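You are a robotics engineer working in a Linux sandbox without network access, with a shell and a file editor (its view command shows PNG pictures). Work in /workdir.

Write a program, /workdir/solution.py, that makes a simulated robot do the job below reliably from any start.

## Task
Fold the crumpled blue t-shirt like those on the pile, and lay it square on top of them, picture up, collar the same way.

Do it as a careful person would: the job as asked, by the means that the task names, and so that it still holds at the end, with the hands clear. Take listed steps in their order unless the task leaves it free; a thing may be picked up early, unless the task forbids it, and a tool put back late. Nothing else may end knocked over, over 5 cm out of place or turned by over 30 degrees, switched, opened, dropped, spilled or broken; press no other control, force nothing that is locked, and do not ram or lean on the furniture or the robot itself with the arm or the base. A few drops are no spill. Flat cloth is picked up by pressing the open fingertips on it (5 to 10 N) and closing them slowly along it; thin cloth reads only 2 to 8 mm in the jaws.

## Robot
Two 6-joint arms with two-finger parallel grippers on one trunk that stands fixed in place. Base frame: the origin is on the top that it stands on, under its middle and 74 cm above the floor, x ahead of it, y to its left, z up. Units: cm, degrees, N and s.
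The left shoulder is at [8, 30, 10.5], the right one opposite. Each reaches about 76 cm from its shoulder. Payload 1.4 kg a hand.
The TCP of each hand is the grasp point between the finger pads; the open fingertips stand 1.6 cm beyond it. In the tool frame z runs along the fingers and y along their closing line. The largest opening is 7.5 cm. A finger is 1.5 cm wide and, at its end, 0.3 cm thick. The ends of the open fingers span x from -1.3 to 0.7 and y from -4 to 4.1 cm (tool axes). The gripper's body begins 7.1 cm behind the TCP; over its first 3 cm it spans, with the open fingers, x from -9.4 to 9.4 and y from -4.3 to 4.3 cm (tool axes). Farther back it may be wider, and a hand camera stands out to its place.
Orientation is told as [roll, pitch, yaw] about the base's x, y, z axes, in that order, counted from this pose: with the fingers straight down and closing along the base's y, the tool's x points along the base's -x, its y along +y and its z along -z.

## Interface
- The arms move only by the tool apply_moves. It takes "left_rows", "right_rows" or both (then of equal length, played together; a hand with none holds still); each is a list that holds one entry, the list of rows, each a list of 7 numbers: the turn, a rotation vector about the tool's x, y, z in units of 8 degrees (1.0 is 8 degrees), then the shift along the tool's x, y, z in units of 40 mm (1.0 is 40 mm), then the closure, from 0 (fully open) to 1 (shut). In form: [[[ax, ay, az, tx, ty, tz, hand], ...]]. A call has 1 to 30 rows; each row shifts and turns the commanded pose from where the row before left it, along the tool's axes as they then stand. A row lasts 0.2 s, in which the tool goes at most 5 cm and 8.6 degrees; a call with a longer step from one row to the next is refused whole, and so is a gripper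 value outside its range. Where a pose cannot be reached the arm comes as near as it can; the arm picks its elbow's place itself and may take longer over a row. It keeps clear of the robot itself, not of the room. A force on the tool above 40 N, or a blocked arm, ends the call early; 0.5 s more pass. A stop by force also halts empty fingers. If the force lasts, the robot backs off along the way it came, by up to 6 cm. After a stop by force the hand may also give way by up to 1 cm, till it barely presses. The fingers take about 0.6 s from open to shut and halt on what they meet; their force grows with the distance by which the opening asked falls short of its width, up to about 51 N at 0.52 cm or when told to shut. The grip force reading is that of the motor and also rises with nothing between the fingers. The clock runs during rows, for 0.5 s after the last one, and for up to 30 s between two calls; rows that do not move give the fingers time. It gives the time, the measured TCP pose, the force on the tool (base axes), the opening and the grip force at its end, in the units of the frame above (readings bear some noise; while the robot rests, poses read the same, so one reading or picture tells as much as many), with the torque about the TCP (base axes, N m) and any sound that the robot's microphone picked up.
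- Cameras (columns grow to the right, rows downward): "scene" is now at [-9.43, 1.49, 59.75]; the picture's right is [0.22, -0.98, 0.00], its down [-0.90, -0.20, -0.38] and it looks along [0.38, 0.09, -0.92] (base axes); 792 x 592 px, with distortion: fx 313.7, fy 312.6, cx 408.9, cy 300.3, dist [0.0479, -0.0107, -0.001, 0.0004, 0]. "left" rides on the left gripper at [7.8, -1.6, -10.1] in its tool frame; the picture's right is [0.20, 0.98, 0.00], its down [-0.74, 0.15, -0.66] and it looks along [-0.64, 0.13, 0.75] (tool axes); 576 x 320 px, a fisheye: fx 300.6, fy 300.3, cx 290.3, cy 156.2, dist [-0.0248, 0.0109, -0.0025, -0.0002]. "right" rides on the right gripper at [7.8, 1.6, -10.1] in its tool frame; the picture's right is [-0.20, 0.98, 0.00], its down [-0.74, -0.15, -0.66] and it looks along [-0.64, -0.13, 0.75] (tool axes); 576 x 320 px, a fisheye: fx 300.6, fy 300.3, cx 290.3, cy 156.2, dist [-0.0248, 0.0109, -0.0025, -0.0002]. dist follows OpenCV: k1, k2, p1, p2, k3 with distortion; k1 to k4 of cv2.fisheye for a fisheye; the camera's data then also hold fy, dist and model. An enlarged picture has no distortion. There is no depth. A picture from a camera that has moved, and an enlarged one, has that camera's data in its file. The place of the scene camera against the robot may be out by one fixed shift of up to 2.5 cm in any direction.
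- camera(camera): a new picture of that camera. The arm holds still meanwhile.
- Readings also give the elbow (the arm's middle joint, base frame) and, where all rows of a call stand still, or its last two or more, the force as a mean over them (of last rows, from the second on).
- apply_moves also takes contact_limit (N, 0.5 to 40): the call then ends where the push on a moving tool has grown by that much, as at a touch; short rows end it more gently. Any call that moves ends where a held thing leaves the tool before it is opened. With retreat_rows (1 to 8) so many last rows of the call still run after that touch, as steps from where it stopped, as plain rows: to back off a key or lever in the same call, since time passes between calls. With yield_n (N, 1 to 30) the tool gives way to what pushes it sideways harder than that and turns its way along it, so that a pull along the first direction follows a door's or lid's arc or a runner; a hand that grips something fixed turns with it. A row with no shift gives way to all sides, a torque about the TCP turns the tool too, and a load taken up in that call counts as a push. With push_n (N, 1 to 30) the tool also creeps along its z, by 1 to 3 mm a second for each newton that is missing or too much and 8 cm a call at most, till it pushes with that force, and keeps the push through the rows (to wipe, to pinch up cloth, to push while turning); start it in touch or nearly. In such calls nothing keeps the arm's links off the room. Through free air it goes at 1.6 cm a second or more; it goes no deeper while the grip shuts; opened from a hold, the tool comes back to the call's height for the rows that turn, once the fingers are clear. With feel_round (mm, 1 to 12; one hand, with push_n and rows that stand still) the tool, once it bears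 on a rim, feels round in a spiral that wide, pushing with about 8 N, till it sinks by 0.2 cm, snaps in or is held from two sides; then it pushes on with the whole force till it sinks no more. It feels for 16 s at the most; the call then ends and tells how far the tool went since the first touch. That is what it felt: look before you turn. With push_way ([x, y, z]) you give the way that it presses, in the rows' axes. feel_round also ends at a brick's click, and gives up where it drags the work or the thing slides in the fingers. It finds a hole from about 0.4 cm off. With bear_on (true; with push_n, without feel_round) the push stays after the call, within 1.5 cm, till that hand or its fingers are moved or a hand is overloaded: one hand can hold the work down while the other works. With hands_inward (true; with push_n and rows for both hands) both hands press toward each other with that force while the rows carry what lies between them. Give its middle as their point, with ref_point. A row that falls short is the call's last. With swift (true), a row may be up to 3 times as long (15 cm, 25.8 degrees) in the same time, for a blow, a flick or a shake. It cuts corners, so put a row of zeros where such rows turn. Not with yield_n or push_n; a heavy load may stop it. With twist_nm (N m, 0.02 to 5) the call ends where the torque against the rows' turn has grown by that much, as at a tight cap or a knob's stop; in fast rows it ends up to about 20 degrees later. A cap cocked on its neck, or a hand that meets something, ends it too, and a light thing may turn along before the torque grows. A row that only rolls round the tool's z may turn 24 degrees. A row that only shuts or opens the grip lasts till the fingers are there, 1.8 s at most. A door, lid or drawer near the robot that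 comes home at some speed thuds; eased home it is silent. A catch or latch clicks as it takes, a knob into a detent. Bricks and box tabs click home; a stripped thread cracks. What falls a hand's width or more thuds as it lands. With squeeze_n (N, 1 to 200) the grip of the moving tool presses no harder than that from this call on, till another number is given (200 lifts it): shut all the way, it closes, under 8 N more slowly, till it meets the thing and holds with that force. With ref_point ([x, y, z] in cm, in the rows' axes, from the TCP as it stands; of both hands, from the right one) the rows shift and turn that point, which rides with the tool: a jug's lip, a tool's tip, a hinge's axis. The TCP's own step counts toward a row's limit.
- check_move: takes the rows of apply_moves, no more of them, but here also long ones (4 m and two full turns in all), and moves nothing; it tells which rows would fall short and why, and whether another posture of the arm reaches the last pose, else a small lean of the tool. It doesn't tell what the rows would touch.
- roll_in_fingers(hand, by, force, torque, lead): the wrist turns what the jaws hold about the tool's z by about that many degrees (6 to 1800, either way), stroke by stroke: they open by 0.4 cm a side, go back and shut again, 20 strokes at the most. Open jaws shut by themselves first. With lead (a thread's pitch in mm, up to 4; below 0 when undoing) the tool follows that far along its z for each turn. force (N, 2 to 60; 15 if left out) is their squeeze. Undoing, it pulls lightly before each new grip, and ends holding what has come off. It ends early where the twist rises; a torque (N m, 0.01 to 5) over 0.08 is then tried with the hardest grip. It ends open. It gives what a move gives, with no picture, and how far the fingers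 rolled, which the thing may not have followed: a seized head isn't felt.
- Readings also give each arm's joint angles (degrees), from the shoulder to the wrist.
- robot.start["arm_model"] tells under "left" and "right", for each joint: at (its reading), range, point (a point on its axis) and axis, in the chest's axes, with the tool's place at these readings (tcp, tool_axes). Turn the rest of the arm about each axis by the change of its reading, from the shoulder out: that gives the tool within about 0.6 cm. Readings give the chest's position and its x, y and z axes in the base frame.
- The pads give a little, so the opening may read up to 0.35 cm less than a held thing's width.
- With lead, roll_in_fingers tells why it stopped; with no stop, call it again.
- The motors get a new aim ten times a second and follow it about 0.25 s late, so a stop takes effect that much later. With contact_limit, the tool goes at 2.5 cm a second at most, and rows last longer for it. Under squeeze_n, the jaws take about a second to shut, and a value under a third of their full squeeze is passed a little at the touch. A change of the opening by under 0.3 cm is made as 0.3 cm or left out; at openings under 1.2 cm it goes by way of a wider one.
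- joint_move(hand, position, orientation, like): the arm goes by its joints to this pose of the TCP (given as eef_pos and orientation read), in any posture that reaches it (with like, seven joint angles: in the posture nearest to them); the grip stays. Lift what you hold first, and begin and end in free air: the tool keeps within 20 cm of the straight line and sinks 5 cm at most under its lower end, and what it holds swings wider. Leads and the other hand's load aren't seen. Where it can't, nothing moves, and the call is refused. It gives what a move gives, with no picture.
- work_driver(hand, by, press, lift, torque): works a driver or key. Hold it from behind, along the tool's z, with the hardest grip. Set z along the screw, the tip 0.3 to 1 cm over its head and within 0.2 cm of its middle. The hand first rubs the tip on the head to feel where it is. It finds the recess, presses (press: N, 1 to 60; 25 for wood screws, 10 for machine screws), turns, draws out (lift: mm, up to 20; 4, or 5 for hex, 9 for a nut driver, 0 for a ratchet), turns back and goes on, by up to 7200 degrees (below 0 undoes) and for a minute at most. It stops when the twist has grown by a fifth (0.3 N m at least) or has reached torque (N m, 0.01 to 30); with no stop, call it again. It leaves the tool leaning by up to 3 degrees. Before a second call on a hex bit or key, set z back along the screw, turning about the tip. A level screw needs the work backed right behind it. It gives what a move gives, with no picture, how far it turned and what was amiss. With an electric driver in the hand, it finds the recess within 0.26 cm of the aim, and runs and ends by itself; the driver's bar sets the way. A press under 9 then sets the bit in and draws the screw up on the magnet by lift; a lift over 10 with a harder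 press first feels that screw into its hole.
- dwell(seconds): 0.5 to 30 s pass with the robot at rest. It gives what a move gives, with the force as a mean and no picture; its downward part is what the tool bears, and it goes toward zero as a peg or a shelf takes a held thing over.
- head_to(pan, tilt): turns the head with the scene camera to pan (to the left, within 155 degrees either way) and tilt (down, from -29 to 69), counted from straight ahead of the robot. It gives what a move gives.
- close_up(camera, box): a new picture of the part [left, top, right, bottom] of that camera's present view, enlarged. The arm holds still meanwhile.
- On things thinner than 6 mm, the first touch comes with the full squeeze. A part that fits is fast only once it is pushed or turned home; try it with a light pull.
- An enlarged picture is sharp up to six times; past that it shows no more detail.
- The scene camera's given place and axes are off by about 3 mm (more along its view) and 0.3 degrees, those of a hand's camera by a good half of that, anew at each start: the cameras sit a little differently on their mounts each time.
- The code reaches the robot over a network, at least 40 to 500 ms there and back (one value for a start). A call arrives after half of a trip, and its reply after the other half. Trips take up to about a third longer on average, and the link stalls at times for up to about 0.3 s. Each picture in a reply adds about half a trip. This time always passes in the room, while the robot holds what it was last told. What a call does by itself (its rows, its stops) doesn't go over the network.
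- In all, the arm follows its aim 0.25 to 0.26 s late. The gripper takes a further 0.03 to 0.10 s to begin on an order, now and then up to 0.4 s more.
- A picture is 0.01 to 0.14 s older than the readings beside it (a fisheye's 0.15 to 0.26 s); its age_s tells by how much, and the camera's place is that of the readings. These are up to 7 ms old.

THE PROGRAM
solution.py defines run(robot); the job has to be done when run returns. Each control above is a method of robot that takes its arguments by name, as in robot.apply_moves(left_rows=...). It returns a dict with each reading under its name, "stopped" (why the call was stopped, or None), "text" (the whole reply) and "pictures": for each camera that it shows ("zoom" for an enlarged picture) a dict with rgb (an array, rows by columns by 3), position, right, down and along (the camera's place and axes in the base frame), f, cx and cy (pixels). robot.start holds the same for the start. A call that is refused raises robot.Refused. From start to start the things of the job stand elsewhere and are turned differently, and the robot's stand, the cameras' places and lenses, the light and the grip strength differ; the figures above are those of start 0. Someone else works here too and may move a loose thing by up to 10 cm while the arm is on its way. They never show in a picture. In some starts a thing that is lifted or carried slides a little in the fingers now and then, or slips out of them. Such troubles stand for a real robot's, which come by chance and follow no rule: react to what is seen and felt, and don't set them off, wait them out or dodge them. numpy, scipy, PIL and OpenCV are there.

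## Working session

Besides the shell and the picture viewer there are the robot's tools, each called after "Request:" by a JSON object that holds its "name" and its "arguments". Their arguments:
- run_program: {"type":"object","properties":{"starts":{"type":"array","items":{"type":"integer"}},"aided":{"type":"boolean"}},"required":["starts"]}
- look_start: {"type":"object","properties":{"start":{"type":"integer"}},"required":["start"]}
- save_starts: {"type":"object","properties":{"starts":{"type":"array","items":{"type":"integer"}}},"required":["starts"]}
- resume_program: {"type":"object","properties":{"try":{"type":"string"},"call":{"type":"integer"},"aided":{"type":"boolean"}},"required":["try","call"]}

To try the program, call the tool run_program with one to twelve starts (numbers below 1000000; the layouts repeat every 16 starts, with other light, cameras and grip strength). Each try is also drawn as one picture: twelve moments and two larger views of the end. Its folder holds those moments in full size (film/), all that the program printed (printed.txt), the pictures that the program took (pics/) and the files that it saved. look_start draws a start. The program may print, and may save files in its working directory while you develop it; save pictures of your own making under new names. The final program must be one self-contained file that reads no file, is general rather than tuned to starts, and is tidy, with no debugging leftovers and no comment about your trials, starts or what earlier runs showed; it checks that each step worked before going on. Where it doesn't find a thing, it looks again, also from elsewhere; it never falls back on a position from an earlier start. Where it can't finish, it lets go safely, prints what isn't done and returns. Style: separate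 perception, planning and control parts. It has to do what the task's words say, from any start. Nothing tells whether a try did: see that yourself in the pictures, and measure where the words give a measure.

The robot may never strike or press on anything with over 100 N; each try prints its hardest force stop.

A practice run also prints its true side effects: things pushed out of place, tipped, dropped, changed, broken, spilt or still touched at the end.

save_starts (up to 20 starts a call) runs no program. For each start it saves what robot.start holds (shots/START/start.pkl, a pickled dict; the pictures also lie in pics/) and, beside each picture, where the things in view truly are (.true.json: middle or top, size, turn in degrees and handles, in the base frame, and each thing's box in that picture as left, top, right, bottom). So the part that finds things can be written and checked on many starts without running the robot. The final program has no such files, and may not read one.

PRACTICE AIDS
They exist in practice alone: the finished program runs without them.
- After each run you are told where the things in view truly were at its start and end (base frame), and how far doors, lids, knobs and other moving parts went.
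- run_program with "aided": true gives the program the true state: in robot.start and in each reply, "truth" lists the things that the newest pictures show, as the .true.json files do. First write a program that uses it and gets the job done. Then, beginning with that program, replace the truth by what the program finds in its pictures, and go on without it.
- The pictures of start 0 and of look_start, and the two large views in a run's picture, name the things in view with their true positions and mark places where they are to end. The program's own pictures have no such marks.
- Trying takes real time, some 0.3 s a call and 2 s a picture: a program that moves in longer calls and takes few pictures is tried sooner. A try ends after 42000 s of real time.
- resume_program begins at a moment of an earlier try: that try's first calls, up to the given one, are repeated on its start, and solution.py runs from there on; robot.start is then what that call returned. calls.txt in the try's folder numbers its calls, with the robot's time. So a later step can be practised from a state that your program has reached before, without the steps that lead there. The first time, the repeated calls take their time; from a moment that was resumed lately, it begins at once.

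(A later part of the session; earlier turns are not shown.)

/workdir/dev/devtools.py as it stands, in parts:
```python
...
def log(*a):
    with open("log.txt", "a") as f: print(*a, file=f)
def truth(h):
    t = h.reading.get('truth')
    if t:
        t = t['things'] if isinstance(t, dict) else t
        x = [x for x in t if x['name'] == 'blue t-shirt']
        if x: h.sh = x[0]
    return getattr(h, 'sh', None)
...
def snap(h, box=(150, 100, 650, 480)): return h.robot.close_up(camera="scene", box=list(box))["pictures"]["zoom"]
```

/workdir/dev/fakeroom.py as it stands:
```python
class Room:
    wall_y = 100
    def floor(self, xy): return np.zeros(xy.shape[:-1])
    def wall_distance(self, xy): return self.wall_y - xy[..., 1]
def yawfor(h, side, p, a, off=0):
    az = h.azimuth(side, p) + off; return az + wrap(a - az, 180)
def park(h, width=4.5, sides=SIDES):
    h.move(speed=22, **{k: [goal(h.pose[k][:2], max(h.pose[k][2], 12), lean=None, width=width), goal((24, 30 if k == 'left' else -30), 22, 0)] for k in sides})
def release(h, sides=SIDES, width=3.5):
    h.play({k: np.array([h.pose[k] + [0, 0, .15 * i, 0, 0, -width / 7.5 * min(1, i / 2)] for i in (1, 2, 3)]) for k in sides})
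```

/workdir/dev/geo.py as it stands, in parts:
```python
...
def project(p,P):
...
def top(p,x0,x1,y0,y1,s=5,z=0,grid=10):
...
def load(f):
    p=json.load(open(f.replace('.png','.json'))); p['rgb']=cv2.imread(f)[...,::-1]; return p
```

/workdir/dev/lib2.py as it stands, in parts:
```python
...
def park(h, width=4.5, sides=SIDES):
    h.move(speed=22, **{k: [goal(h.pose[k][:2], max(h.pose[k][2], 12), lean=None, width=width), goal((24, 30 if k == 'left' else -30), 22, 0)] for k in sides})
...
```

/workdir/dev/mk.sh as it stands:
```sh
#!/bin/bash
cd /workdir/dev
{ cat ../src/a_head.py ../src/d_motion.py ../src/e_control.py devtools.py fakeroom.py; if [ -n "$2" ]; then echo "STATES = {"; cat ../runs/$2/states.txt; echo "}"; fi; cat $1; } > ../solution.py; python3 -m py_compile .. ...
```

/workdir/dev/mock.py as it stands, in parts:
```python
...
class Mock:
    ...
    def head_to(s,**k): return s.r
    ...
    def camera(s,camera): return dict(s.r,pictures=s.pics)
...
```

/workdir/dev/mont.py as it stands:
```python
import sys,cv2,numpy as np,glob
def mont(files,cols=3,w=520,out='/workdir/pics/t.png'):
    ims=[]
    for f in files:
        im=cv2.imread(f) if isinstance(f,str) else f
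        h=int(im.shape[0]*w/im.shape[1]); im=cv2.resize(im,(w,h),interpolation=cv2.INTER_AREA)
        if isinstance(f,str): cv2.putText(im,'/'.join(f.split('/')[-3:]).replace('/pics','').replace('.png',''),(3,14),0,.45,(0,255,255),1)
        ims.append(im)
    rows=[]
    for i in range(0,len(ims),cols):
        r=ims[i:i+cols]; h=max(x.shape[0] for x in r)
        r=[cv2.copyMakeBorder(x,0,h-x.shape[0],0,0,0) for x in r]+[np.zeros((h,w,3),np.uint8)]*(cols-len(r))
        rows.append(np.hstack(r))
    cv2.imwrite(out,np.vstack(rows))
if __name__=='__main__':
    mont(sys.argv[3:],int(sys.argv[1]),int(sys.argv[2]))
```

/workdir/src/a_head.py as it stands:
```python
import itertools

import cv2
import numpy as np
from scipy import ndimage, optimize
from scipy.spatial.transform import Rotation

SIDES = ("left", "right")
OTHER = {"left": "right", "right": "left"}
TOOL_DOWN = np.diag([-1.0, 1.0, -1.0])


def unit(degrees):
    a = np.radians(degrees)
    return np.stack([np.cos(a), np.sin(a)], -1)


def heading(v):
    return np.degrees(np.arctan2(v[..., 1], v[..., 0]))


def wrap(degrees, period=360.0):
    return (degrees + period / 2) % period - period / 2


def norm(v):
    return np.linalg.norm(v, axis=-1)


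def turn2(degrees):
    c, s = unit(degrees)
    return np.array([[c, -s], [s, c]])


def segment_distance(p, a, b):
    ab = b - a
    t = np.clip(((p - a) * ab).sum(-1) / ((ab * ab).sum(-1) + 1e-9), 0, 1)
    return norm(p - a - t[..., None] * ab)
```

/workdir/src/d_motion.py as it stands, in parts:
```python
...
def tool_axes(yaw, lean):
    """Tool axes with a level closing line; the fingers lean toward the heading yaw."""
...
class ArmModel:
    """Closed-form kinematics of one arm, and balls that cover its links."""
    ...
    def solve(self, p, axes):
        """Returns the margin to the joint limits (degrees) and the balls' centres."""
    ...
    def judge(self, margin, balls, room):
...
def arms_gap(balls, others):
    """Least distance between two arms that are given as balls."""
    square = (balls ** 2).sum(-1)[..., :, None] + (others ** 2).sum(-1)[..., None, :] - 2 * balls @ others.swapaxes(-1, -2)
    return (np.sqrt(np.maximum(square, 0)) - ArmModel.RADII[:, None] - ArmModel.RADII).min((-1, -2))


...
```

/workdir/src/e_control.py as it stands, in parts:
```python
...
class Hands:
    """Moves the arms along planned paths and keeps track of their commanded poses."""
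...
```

View /workdir/pics/t.png

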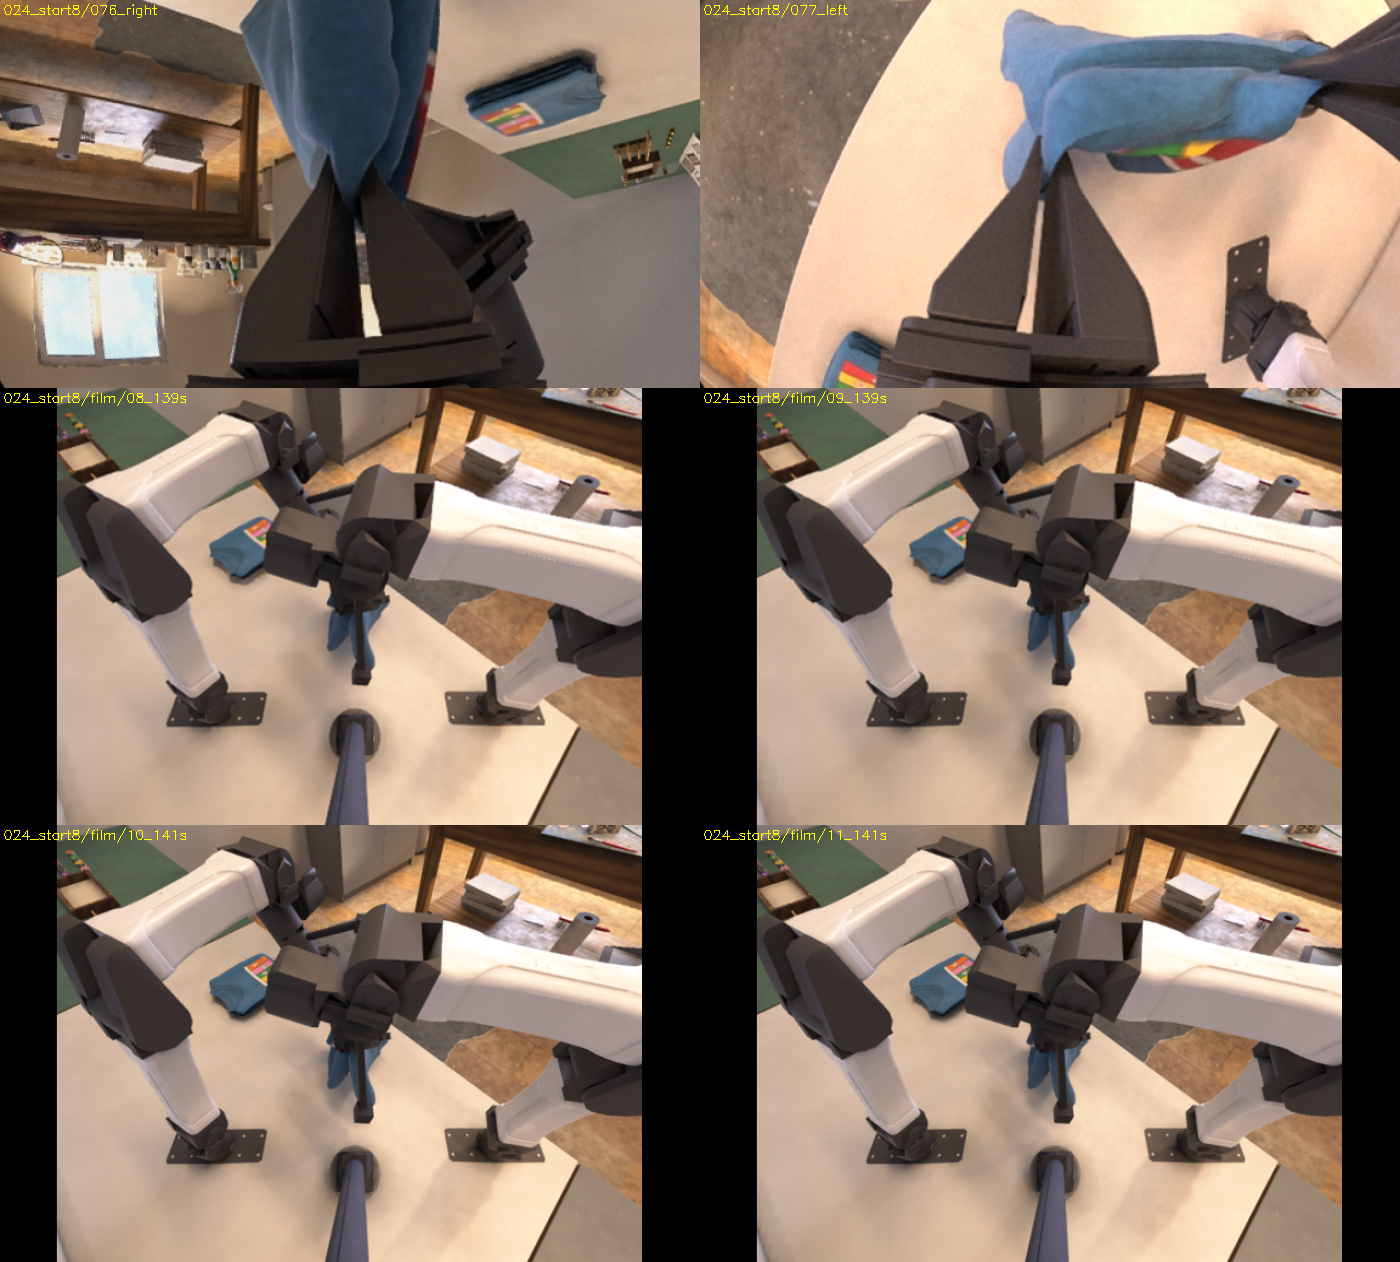

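```bash
cd /workdir; cat dev/mock.py | head -40; cat > /tmp/f.py <<'E'
import pickle
exec(open('/workdir/src/a_head.py').read()+open('/workdir/src/d_motion.py').read()+open('/workdir/dev/fakeroom.py').read())
st=pickle.load(open('/workdir/shots/8/start.pkl','rb'))
M={s:ArmModel(st,s) for s in SIDES}; room=Room()
print(M['left'].limits, M['left'].upper, M['left'].fore, M['left'].neck, M['left'].wrist)
def feas(c,z,a,half=7.3):
    out=[]
    leans=np.arange(-60,111,10.)
    R=np.r_[c-half*unit(a),z]; L=np.r_[c+half*unit(a),z]
    mr,br=M['right'].solve(np.tile(R,(len(leans),1)),tool_axes(a+0*leans,leans)); tr=M['right'].judge(mr,br,room)
    s=''
    for name,yaw in (('same',a),('opp',a-180)):
        ml,bl=M['left'].solve(np.tile(L,(len(leans),1)),tool_axes(yaw+0*leans,leans)); tl=M['left'].judge(ml,bl,room)
        g=arms_gap(br[:,None],bl[None]); ok=(tr[:,None]<.3)&(tl[None]<.3)&(g>2.4)
        s+=f" | {name}: "+' '.join(f"R{leans[i]:.0f}:L{leans[ok[i]].min():.0f}..{leans[ok[i]].max():.0f}" for i in range(len(leans)) if ok[i].any())
    print(np.round(c),z,a,s)
U=unit(45);V=unit(135)
for z in (2,12,24): feas(22.5*U-13.5*V,z,45)
for n,c in (('A',(42.7,21.7)),('B',(46.2,25.2)),('C',(53.3,32.3))):
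    print(n)
    for v,z in ((11,27),(0,15),(-9,7)): feas(np.array(c)+v*V,z,46)
E
python3 /tmp/f.py
```

```text
import pickle,sys,os,runpy,copy,numpy as np
from scipy.spatial.transform import Rotation as Rot
R0=np.diag([-1.,1,-1])
class Refused(Exception): pass
class Mock:
    Refused=Refused
    def __init__(s,n=8,t=0,state=None):
        s.start=pickle.load(open(f'/workdir/shots/{n}/start.pkl','rb')); s.start['t']=t
        import json; s.start['truth']=json.load(open(f'/workdir/shots/{n}/pics/000_scene.true.json'))['things']
        s.r=dict(s.start); s.pics=s.start['pictures']
        s.p={k:np.array(s.r[k+'_eef_pos']) for k in('left','right')}; s.R={k:Rot.from_euler('xyz',s.r[k+'_orientation'],degrees=True).as_matrix()@R0 for k in s.p}
        if state:
            for k in s.p:
                s.p[k]=np.array(state[k][:3],float); s.R[k]=Rot.from_euler('yz',[-state[k][4],state[k][3]],degrees=True).as_matrix()@R0
    def apply_moves(s,**kw):
        s.r=dict(s.r); s.r['text']=''
        for k in s.p:
            if k+'_rows' in kw:
                rows=kw[k+'_rows'][0]; assert 1<=len(rows)<=30; f=3 if kw.get('swift') else 1
                for r in rows:
                    assert np.linalg.norm(r[:3])*8<8.6*f and np.linalg.norm(r[3:6])*4<5*f and 0<=r[6]<=1,(k,r)
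                    s.p[k]=s.p[k]+s.R[k]@np.array(r[3:6])*4; s.R[k]=s.R[k]@Rot.from_rotvec(np.array(r[:3])*8,degrees=True).as_matrix()
                s.r[k+'_eef_pos']=list(s.p[k]); s.r[k+'_orientation']=list(Rot.from_matrix(s.R[k]@R0).as_euler('xyz',degrees=True)); s.r[k+'_gripper_width']=round(max(.3,7.5*(1-r[6])),2)
        s.r['t']=round(s.r['t']+.2*len(rows)+.8,1); return s.r
    def head_to(s,**k): return s.r
    def check_move(s,**k): return dict(s.r,text="every row is in reach")
    def dwell(s,**k): return s.r
    def camera(s,camera): return dict(s.r,pictures=s.pics)
    def close_up(s,camera,box): return dict(s.r,pictures={'zoom':s.pics[camera]})
if __name__=='__main__':
    os.makedirs('/tmp/mock',exist_ok=True); os.chdir('/tmp/mock'); os.system('rm -f *')
    g=runpy.run_path('/workdir/solution.py'); t=float(sys.argv[2]) if len(sys.argv)>2 else 0
    ts=[x for x in g.get('STATES',{}) if float(x)<=t]
    g['run'](Mock(int(sys.argv[1]),t,g['STATES'][max(ts,key=float)] if ts else None)); os.system("grep -v '   H' log.txt | cut -c1-200")
[[ -88.  118.]
 [   2.  175.]
 [ -88.   88.]
 [   2.  178.]
 [-118.  118.]] 26.40226694812398 25.22562387731967 7.4043548931125995 [-4.40580157e+00  4.16365816e-03 -1.66278177e+01]
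[25.  6.] 2 45  | same: R10:L-30..-20 R20:L-30..-20 R30:L-30..-10 R40:L-30..-10 R50:L-30..0 | opp: R30:L30..30 R40:L0..30 R50:L-10..30
[25.  6.] 12 45  | same: R10:L-30..-20 R20:L-30..-20 R30:L-30..-10 R40:L-30..-10 R50:L-30..0 R60:L-30..40 R70:L-30..40 R80:L-30..30 R90:L-30..30 | opp: R30:L30..30 R40:L0..30 R50:L-10..30 R60:L-10..30 R70:L-20..30 R80:L-20..30 R90:L-10..30
[25.  6.] 24 45  | same:  | opp: 
A
[35. 29.] 27 46  | same: R70:L40..40 | opp: 
[43. 22.] 15 46  | same: R60:L40..40 R70:L20..40 R80:L20..30 R90:L20..30 R100:L20..30 | opp: 
[49. 15.] 7 46  | same: R60:L40..40 R70:L20..40 | opp: R70:L-20..-20
B
[38. 33.] 27 46  | same: R70:L40..40 | opp: 
[46. 25.] 15 46  | same: R60:L40..40 R70:L20..40 R80:L20..30 R90:L20..30 R100:L20..30 R110:L20..30 | opp: 
[53. 19.] 7 46  | same: R60:L40..40 R70:L30..40 | opp: 
C
[46. 40.] 27 46  | same:  | opp: 
[53. 32.] 15 46  | same: R70:L40..40 | opp: 
[60. 26.] 7 46  | same:  | opp: 
```

```bash
cd /workdir; cat > dev/e17.py <<'E'
def run(robot):
    h = Hands(robot,Room())
    s = truth(h); c = np.array(s['centre'])
    park(h)
    r = robot.head_to(pan=0,tilt=58)
    p = robot.camera(camera='scene')['pictures']['scene']
    snap(h)
    d = c-np.array(p['position']); u = p['cx']+p['f']*(d@p['right'])/(d@p['along']); v = p['cy']+p['f']*(d@p['down'])/(d@p['along'])
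    snap(h,(int(u-88),int(v-66),int(u+88),int(v+66)))
    robot.head_to(pan=0,tilt=69); robot.camera(camera='scene')
    snap(h,(130,200,690,460))
    log(r['text']); log({k:v for k,v in p.items() if k!='rgb'})
E
dev/mk.sh e17.py
```

```text
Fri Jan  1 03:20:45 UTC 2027
```

Request:
{"name": "run_program", "arguments": {"starts": [0,1,2,3,4,5,6,8,9,10,12,13], "aided": true}}

```text
start 0: the program ran to its end; ended at 8 s after 9 calls; force stops 0; side effects: none; picture: runs/025_start0/film.png
truly, at the start (base frame, cm): blue t-shirt middle [20.4, -3.6, 2.4], its own corners (two of the hem, then the upper outer ends) [[18.2, -5.6, 0.1], [20.7, -5.6, 0.1], [23.6, 0.8, 0.1], [22.9, -11.4, 0.7]], the middle of its top edge [17.5, 1.7, 1.0], 23% lying open; folded blue t-shirt middle [42.7, 21.7, 3.1], turned 46.0 degrees; folded blue t-shirt middle [43.3, 22.2, 1.0], turned 44.0 degrees
truly, at the end (base frame, cm): blue t-shirt middle [20.4, -3.6, 2.4], its own corners (two of the hem, then the upper outer ends) [[18.2, -5.6, 0.1], [20.7, -5.6, 0.1], [23.6, 0.8, 0.1], [22.9, -11.4, 0.7]], the middle of its top edge [17.5, 1.7, 1.0], 23% lying open; folded blue t-shirt middle [42.7, 21.7, 3.1], turned 46.0 degrees; folded blue t-shirt middle [43.3, 22.2, 1.0], turned 44.0 degrees

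start 1: the program ran to its end; ended at 6 s after 9 calls; force stops 0; side effects: none; picture: runs/025_start1/film.png
truly, at the start (base frame, cm): blue t-shirt middle [26.2, -1.0, 2.4], its own corners (two of the hem, then the upper outer ends) [[25.0, -3.8, 0.1], [27.2, -2.8, 0.1], [27.3, 4.3, 0.1], [31.7, -7.2, 0.7]], the middle of its top edge [21.3, 2.6, 1.0], 24% lying open; folded blue t-shirt middle [46.2, 25.2, 3.1], turned 46.0 degrees; folded blue t-shirt middle [46.9, 25.7, 1.0], turned 44.0 degrees
truly, at the end (base frame, cm): blue t-shirt middle [26.2, -1.0, 2.4], its own corners (two of the hem, then the upper outer ends) [[25.0, -3.8, 0.1], [27.2, -2.8, 0.1], [27.3, 4.3, 0.1], [31.7, -7.2, 0.7]], the middle of its top edge [21.3, 2.6, 1.0], 24% lying open; folded blue t-shirt middle [46.2, 25.2, 3.1], turned 46.0 degrees; folded blue t-shirt middle [46.9, 25.7, 1.0], turned 44.0 degrees

start 2: the program ran to its end; ended at 6 s after 9 calls; force stops 0; side effects: none; picture: runs/025_start2/film.png
truly, at the start (base frame, cm): blue t-shirt middle [15.9, -4.8, 2.4], its own corners (two of the hem, then the upper outer ends) [[14.4, -7.5, 0.1], [16.8, -6.7, 0.1], [17.5, 0.4, 0.1], [20.7, -11.5, 0.7]], the middle of its top edge [11.5, -0.7, 1.0], 23% lying open; folded blue t-shirt middle [42.7, 21.7, 3.1], turned 46.0 degrees; folded blue t-shirt middle [43.3, 22.2, 1.0], turned 44.0 degrees
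truly, at the end (base frame, cm): blue t-shirt middle [15.9, -4.8, 2.4], its own corners (two of the hem, then the upper outer ends) [[14.4, -7.5, 0.1], [16.8, -6.7, 0.1], [17.5, 0.4, 0.1], [20.7, -11.5, 0.7]], the middle of its top edge [11.5, -0.7, 1.0], 23% lying open; folded blue t-shirt middle [42.7, 21.7, 3.1], turned 46.0 degrees; folded blue t-shirt middle [43.3, 22.2, 1.0], turned 44.0 degrees

start 3: the program ran to its end; ended at 8 s after 9 calls; force stops 0; side effects: none; picture: runs/025_start3/film.png
truly, at the start (base frame, cm): blue t-shirt middle [18.0, 1.6, 2.4], its own corners (two of the hem, then the upper outer ends) [[17.0, -1.2, 0.1], [19.2, 0.0, 0.1], [18.7, 7.0, 0.1], [24.0, -4.0, 0.7]], the middle of its top edge [12.9, 4.9, 1.0], 23% lying open; folded blue t-shirt middle [46.2, 25.2, 3.1], turned 46.0 degrees; folded blue t-shirt middle [46.9, 25.7, 1.0], turned 44.0 degrees
truly, at the end (base frame, cm): blue t-shirt middle [18.0, 1.6, 2.4], its own corners (two of the hem, then the upper outer ends) [[17.0, -1.2, 0.1], [19.2, 0.0, 0.1], [18.7, 7.0, 0.1], [24.0, -4.0, 0.7]], the middle of its top edge [12.9, 4.9, 1.0], 23% lying open; folded blue t-shirt middle [46.2, 25.2, 3.1], turned 46.0 degrees; folded blue t-shirt middle [46.9, 25.7, 1.0], turned 44.0 degrees

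start 4: the program ran to its end; ended at 6 s after 9 calls; force stops 0; side effects: none; picture: runs/025_start4/film.png
truly, at the start (base frame, cm): blue t-shirt middle [17.6, -1.0, 2.4], its own corners (two of the hem, then the upper outer ends) [[16.1, -3.6, 0.1], [18.5, -2.9, 0.1], [19.4, 4.2, 0.1], [22.3, -7.8, 0.7]], the middle of its top edge [13.3, 3.2, 1.0], 24% lying open; folded blue t-shirt middle [46.2, 25.2, 3.1], turned 46.0 degrees; folded blue t-shirt middle [46.9, 25.7, 1.0], turned 44.0 degrees
truly, at the end (base frame, cm): blue t-shirt middle [17.6, -1.0, 2.4], its own corners (two of the hem, then the upper outer ends) [[16.1, -3.6, 0.1], [18.5, -2.9, 0.1], [19.4, 4.2, 0.1], [22.3, -7.8, 0.7]], the middle of its top edge [13.3, 3.2, 1.0], 24% lying open; folded blue t-shirt middle [46.2, 25.2, 3.1], turned 46.0 degrees; folded blue t-shirt middle [46.9, 25.7, 1.0], turned 44.0 degrees

start 5: the program ran to its end; ended at 6 s after 9 calls; force stops 0; side effects: none; picture: runs/025_start5/film.png
truly, at the start (base frame, cm): blue t-shirt middle [27.2, 3.4, 2.4], its own corners (two of the hem, then the upper outer ends) [[26.1, 0.6, 0.1], [28.3, 1.7, 0.1], [28.2, 8.8, 0.1], [32.9, -2.6, 0.7]], the middle of its top edge [22.3, 6.9, 1.0], 24% lying open; folded blue t-shirt middle [46.2, 25.2, 3.1], turned 46.0 degrees; folded blue t-shirt middle [46.9, 25.7, 1.0], turned 44.0 degrees
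truly, at the end (base frame, cm): blue t-shirt middle [27.2, 3.4, 2.4], its own corners (two of the hem, then the upper outer ends) [[26.1, 0.6, 0.1], [28.3, 1.7, 0.1], [28.2, 8.8, 0.1], [32.9, -2.6, 0.7]], the middle of its top edge [22.3, 6.9, 1.0], 24% lying open; folded blue t-shirt middle [46.2, 25.2, 3.1], turned 46.0 degrees; folded blue t-shirt middle [46.9, 25.7, 1.0], turned 44.0 degrees

start 6: the program ran to its end; ended at 10 s after 9 calls; force stops 0; side effects: none; picture: runs/025_start6/film.png
truly, at the start (base frame, cm): blue t-shirt middle [19.8, -5.7, 2.4], its own corners (two of the hem, then the upper outer ends) [[17.8, -8.0, 0.1], [20.3, -7.7, 0.1], [22.6, -1.0, 0.1], [23.0, -13.3, 0.7]], the middle of its top edge [16.4, -0.7, 1.0], 24% lying open; folded blue t-shirt middle [46.2, 25.2, 3.1], turned 46.0 degrees; folded blue t-shirt middle [46.9, 25.7, 1.0], turned 44.0 degrees
truly, at the end (base frame, cm): blue t-shirt middle [19.8, -5.7, 2.4], its own corners (two of the hem, then the upper outer ends) [[17.8, -8.0, 0.1], [20.3, -7.7, 0.1], [22.6, -1.0, 0.1], [23.0, -13.3, 0.7]], the middle of its top edge [16.4, -0.7, 1.0], 24% lying open; folded blue t-shirt middle [46.2, 25.2, 3.1], turned 46.0 degrees; folded blue t-shirt middle [46.9, 25.7, 1.0], turned 44.0 degrees

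start 8: the program ran to its end; ended at 9 s after 9 calls; force stops 0; side effects: none; picture: runs/025_start8/film.png
truly, at the start (base frame, cm): blue t-shirt middle [32.6, 6.7, 2.4], its own corners (two of the hem, then the upper outer ends) [[31.2, 4.1, 0.1], [33.6, 4.9, 0.1], [34.2, 11.9, 0.1], [37.5, 0.1, 0.7]], the middle of its top edge [28.2, 10.8, 1.0], 23% lying open; folded blue t-shirt middle [53.3, 32.3, 3.1], turned 46.0 degrees; folded blue t-shirt middle [54.0, 32.8, 1.0], turned 44.0 degrees
truly, at the end (base frame, cm): blue t-shirt middle [32.6, 6.7, 2.4], its own corners (two of the hem, then the upper outer ends) [[31.2, 4.1, 0.1], [33.6, 4.9, 0.1], [34.2, 11.9, 0.1], [37.5, 0.1, 0.7]], the middle of its top edge [28.2, 10.8, 1.0], 23% lying open; folded blue t-shirt middle [53.3, 32.3, 3.1], turned 46.0 degrees; folded blue t-shirt middle [54.0, 32.8, 1.0], turned 44.0 degrees

start 9: the program ran to its end; ended at 6 s after 9 calls; force stops 0; side effects: none; picture: runs/025_start9/film.png
truly, at the start (base frame, cm): blue t-shirt middle [33.7, 6.9, 2.4], its own corners (two of the hem, then the upper outer ends) [[32.5, 4.2, 0.1], [34.8, 5.2, 0.1], [34.9, 12.3, 0.1], [39.2, 0.7, 0.7]], the middle of its top edge [28.9, 10.6, 1.0], 23% lying open; folded blue t-shirt middle [53.3, 32.3, 3.1], turned 46.0 degrees; folded blue t-shirt middle [54.0, 32.8, 1.0], turned 44.0 degrees
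truly, at the end (base frame, cm): blue t-shirt middle [33.7, 6.9, 2.4], its own corners (two of the hem, then the upper outer ends) [[32.5, 4.2, 0.1], [34.8, 5.2, 0.1], [34.9, 12.3, 0.1], [39.2, 0.7, 0.7]], the middle of its top edge [28.9, 10.6, 1.0], 23% lying open; folded blue t-shirt middle [53.3, 32.3, 3.1], turned 46.0 degrees; folded blue t-shirt middle [54.0, 32.8, 1.0], turned 44.0 degrees

start 10: the program ran to its end; ended at 6 s after 9 calls; force stops 0; side effects: none; picture: runs/025_start10/film.png
truly, at the start (base frame, cm): blue t-shirt middle [30.0, 9.1, 2.4], its own corners (two of the hem, then the upper outer ends) [[28.1, 6.7, 0.1], [30.6, 7.1, 0.1], [32.6, 13.9, 0.1], [33.6, 1.6, 0.7]], the middle of its top edge [26.4, 13.9, 1.0], 23% lying open; folded blue t-shirt middle [53.3, 32.3, 3.1], turned 46.0 degrees; folded blue t-shirt middle [54.0, 32.8, 1.0], turned 44.0 degrees
truly, at the end (base frame, cm): blue t-shirt middle [30.0, 9.1, 2.4], its own corners (two of the hem, then the upper outer ends) [[28.1, 6.7, 0.1], [30.6, 7.1, 0.1], [32.6, 13.9, 0.1], [33.6, 1.6, 0.7]], the middle of its top edge [26.4, 13.9, 1.0], 23% lying open; folded blue t-shirt middle [53.3, 32.3, 3.1], turned 46.0 degrees; folded blue t-shirt middle [54.0, 32.8, 1.0], turned 44.0 degrees

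start 12: the program ran to its end; ended at 6 s after 9 calls; force stops 0; side effects: none; picture: runs/025_start12/film.png
truly, at the start (base frame, cm): blue t-shirt middle [30.0, 8.8, 2.4], its own corners (two of the hem, then the upper outer ends) [[27.6, 7.0, 0.1], [30.0, 6.7, 0.1], [33.6, 12.9, 0.1], [31.7, 0.8, 0.7]], the middle of its top edge [27.6, 14.4, 1.0], 23% lying open; folded blue t-shirt middle [53.3, 32.3, 3.1], turned 46.0 degrees; folded blue t-shirt middle [54.0, 32.8, 1.0], turned 44.0 degrees
truly, at the end (base frame, cm): blue t-shirt middle [30.0, 8.8, 2.4], its own corners (two of the hem, then the upper outer ends) [[27.6, 7.0, 0.1], [30.0, 6.7, 0.1], [33.6, 12.9, 0.1], [31.7, 0.8, 0.7]], the middle of its top edge [27.6, 14.4, 1.0], 23% lying open; folded blue t-shirt middle [53.3, 32.3, 3.1], turned 46.0 degrees; folded blue t-shirt middle [54.0, 32.8, 1.0], turned 44.0 degrees

start 13: the program ran to its end; ended at 8 s after 9 calls; force stops 0; side effects: none; picture: runs/025_start13/film.png
truly, at the start (base frame, cm): blue t-shirt middle [30.7, -16.6, 2.4], its own corners (two of the hem, then the upper outer ends) [[27.7, -16.1, 0.1], [29.3, -18.1, 0.1], [36.2, -16.4, 0.1], [26.1, -23.4, 0.7]], the middle of its top edge [33.1, -11.0, 1.0], 23% lying open; folded blue t-shirt middle [70.5, -14.9, 3.1], turned 1.0 degrees; folded blue t-shirt middle [71.3, -15.0, 1.0], turned -1.0 degrees
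truly, at the end (base frame, cm): blue t-shirt middle [30.7, -16.6, 2.4], its own corners (two of the hem, then the upper outer ends) [[27.7, -16.1, 0.1], [29.3, -18.1, 0.1], [36.2, -16.4, 0.1], [26.1, -23.4, 0.7]], the middle of its top edge [33.1, -11.0, 1.0], 23% lying open
```

```bash
cd /workdir; ls runs/025_start0/pics | grep png; head -c 1500 runs/025_start0/log.txt | tail -c 900; python3 dev/mont.py 3 600 $(for s in 0 2 4 8 12 13; do ls runs/025_start$s/pics/*zoom.png | sed -n 2p; done)
```

```text
000_left.png
000_right.png
000_scene.png
004_scene.png
005_zoom.png
006_zoom.png
008_scene.png
009_zoom.png
ft_force: [0.8, 0.3, 1.3]
left_wrist_torque: [0.01, 0.05, 0.01]
left_gripper_width: 4.51
left_gripper_force: 0.1
left_joint angles: [0.3, -26.4, 0.0, 102.2, 80.6, 90.1, 0.2]
left_elbow: [-3.81, 30.0, 34.1]
right_eef_pos: [24.11, -30.07, 22.09]
right_orientation: [-0.1, -23.8, -0.1]
right_force: [0.7, -0.8, 0.6]
right_wrist_torque: [0.0, 0.01, 0.01]
right_gripper_width: 4.51
right_gripper_force: 0.0
right_joint angles: [-0.1, -26.7, 0.0, 102.7, 80.3, 90.1, 0.0]
right_elbow: [-3.89, -30.0, 34.11]
chest position: [0.01, -0.0, 10.51]
chest axes: [[1.0, 0.0, 0.0], [0.0, 1.0, 0.0], [0.0, 0.0, 1.0]]
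head pan, tilt: [0.1, 58.0]
{'position': array([-7.8,  0. , 61. ]), 'right': array([ 0., -1.,  0.]), 'down': array([-0.8, -0. , -0.5]), 'along': array([ 0.5,  0. , -0.8]), 'f': 313.7, 'cx': 408.9, 'cy': 300.3, 'fy': 312.6, 'dist': array([ 0., -0., -0.,  0.,  0.]), 'model': 'radial', 'age_s': 0.022}
```

View /workdir/pics/t.png

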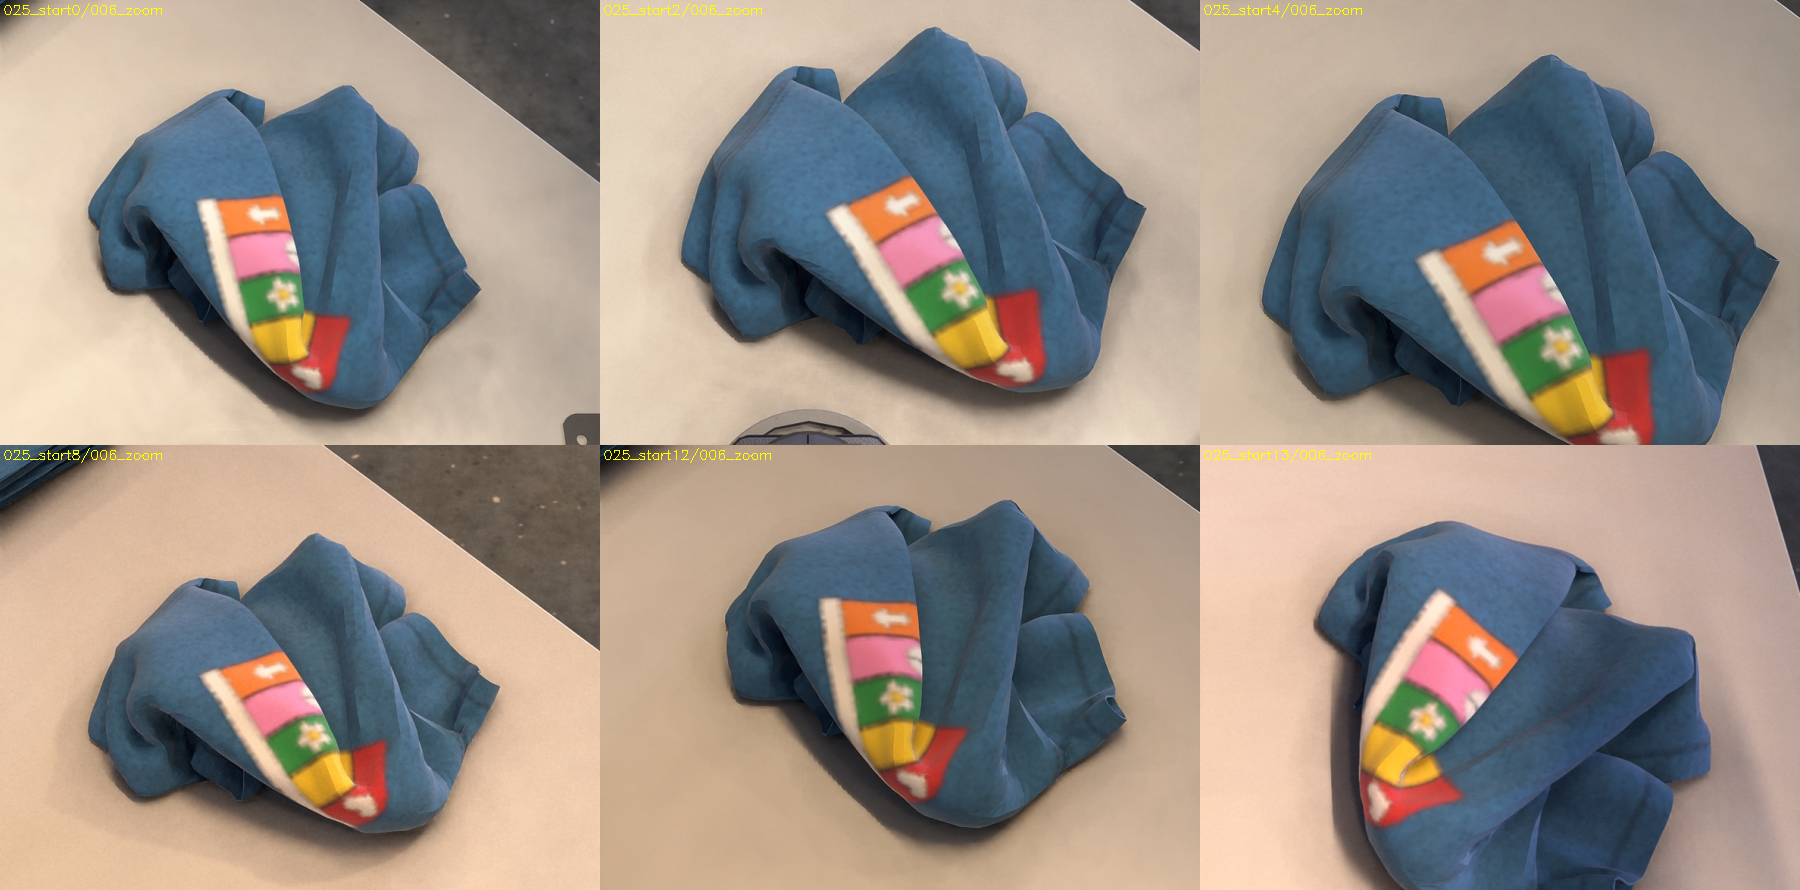

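```bash
cd /workdir; cat > /tmp/c.py <<'E'
import sys,glob,os; sys.path.insert(0,'/workdir/dev')
from geo import *
np.set_printoptions(precision=2,suppress=True,linewidth=200)
ims=[]
for d in sorted(glob.glob('/workdir/runs/025_*')):
    p=load(d+'/pics/005_zoom.png')
    def at(x,y,z=0,r=4):
        u,v=project(p,[x,y,z]).astype(int); 
        if not(r<u<780 and r<v<580): return np.zeros(3)
        return np.median(p['rgb'][v-r:v+r,u-r:u+r].reshape(-1,3),0)
    w=at(8,14); 
    print(d[-7:],w,'rug',at(55,-20)/w,'mast',at(0,0,8,2)/w,'mat',at(80,66)/w,'table2',at(30,-14)/w, 'f',p['f'])
    if d[-2:] in('t0','13','t4'): ims.append(top(p,-6,90,-50,60,s=6))
cv2.imwrite('/workdir/pics/t.png',np.hstack(ims))
E
python3 /tmp/c.py; cat runs/025_start0/pics/006_zoom.json
```

```text
_start0 [255. 238. 210.] rug [0.29 0.3  0.33] mast [0.42 0.41 0.43] mat [0.39 0.51 0.47] table2 [0.81 0.8  0.83] f 491.2
_start1 [255. 233. 203.] rug [0.41 0.41 0.43] mast [0.4  0.41 0.53] mat [0.4  0.51 0.46] table2 [0.64 0.67 0.74] f 474.8
start10 [228.  193.  160.5] rug [0.25 0.26 0.3 ] mast [0.4  0.44 0.6 ] mat [0.35 0.46 0.43] table2 [0.83 0.85 0.9 ] f 540.2
start12 [212. 182. 151.] rug [0.28 0.3  0.33] mast [0.33 0.37 0.5 ] mat [0.18 0.21 0.3 ] table2 [0.88 0.91 0.97] f 576.6
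start13 [244. 208. 184.] rug [0.85 0.86 0.88] mast [0. 0. 0.] mat [0. 0. 0.] table2 [0.74 0.58 0.68] f 621.9
_start2 [235. 217. 193.] rug [0.28 0.29 0.32] mast [0.39 0.41 0.54] mat [0.38 0.51 0.47] table2 [0.89 0.88 0.9 ] f 550.5
_start3 [226. 193. 160.] rug [0.42 0.42 0.45] mast [0.35 0.35 0.38] mat [0.36 0.49 0.46] table2 [0.89 0.9  0.94] f 488.0
_start4 [213. 192. 169.] rug [0.34 0.35 0.36] mast [0.34 0.38 0.5 ] mat [0. 0. 0.] table2 [0.77 0.78 0.82] f 611.2
_start5 [235. 213. 183.] rug [0.3  0.31 0.34] mast [0.3  0.31 0.41] mat [0.39 0.5  0.45] table2 [0.88 0.86 0.89] f 583.9
_start6 [255. 243. 223.] rug [0.28 0.27 0.3 ] mast [0.44 0.43 0.56] mat [0.42 0.5  0.44] table2 [0.85 0.79 0.81] f 492.4
_start8 [242. 205. 169.] rug [0.41 0.42 0.43] mast [0.37 0.36 0.37] mat [0.36 0.48 0.45] table2 [0.97 0.98 1.02] f 543.9
_start9 [255.  228.  203.5] rug [0.26 0.26 0.29] mast [0.35 0.36 0.46] mat [0.17 0.18 0.24] table2 [0.9  0.88 0.91] f 501.7
{"position": [-7.78, 0.02, 60.97], "right": [0.0025, -1.0, 0.0], "down": [-0.8482, -0.0021, -0.5297], "along": [0.5297, 0.0013, -0.8482], "f": 1396.3, "cx": 320.9, "cy": 144.0, "age_s": 0.029}
```

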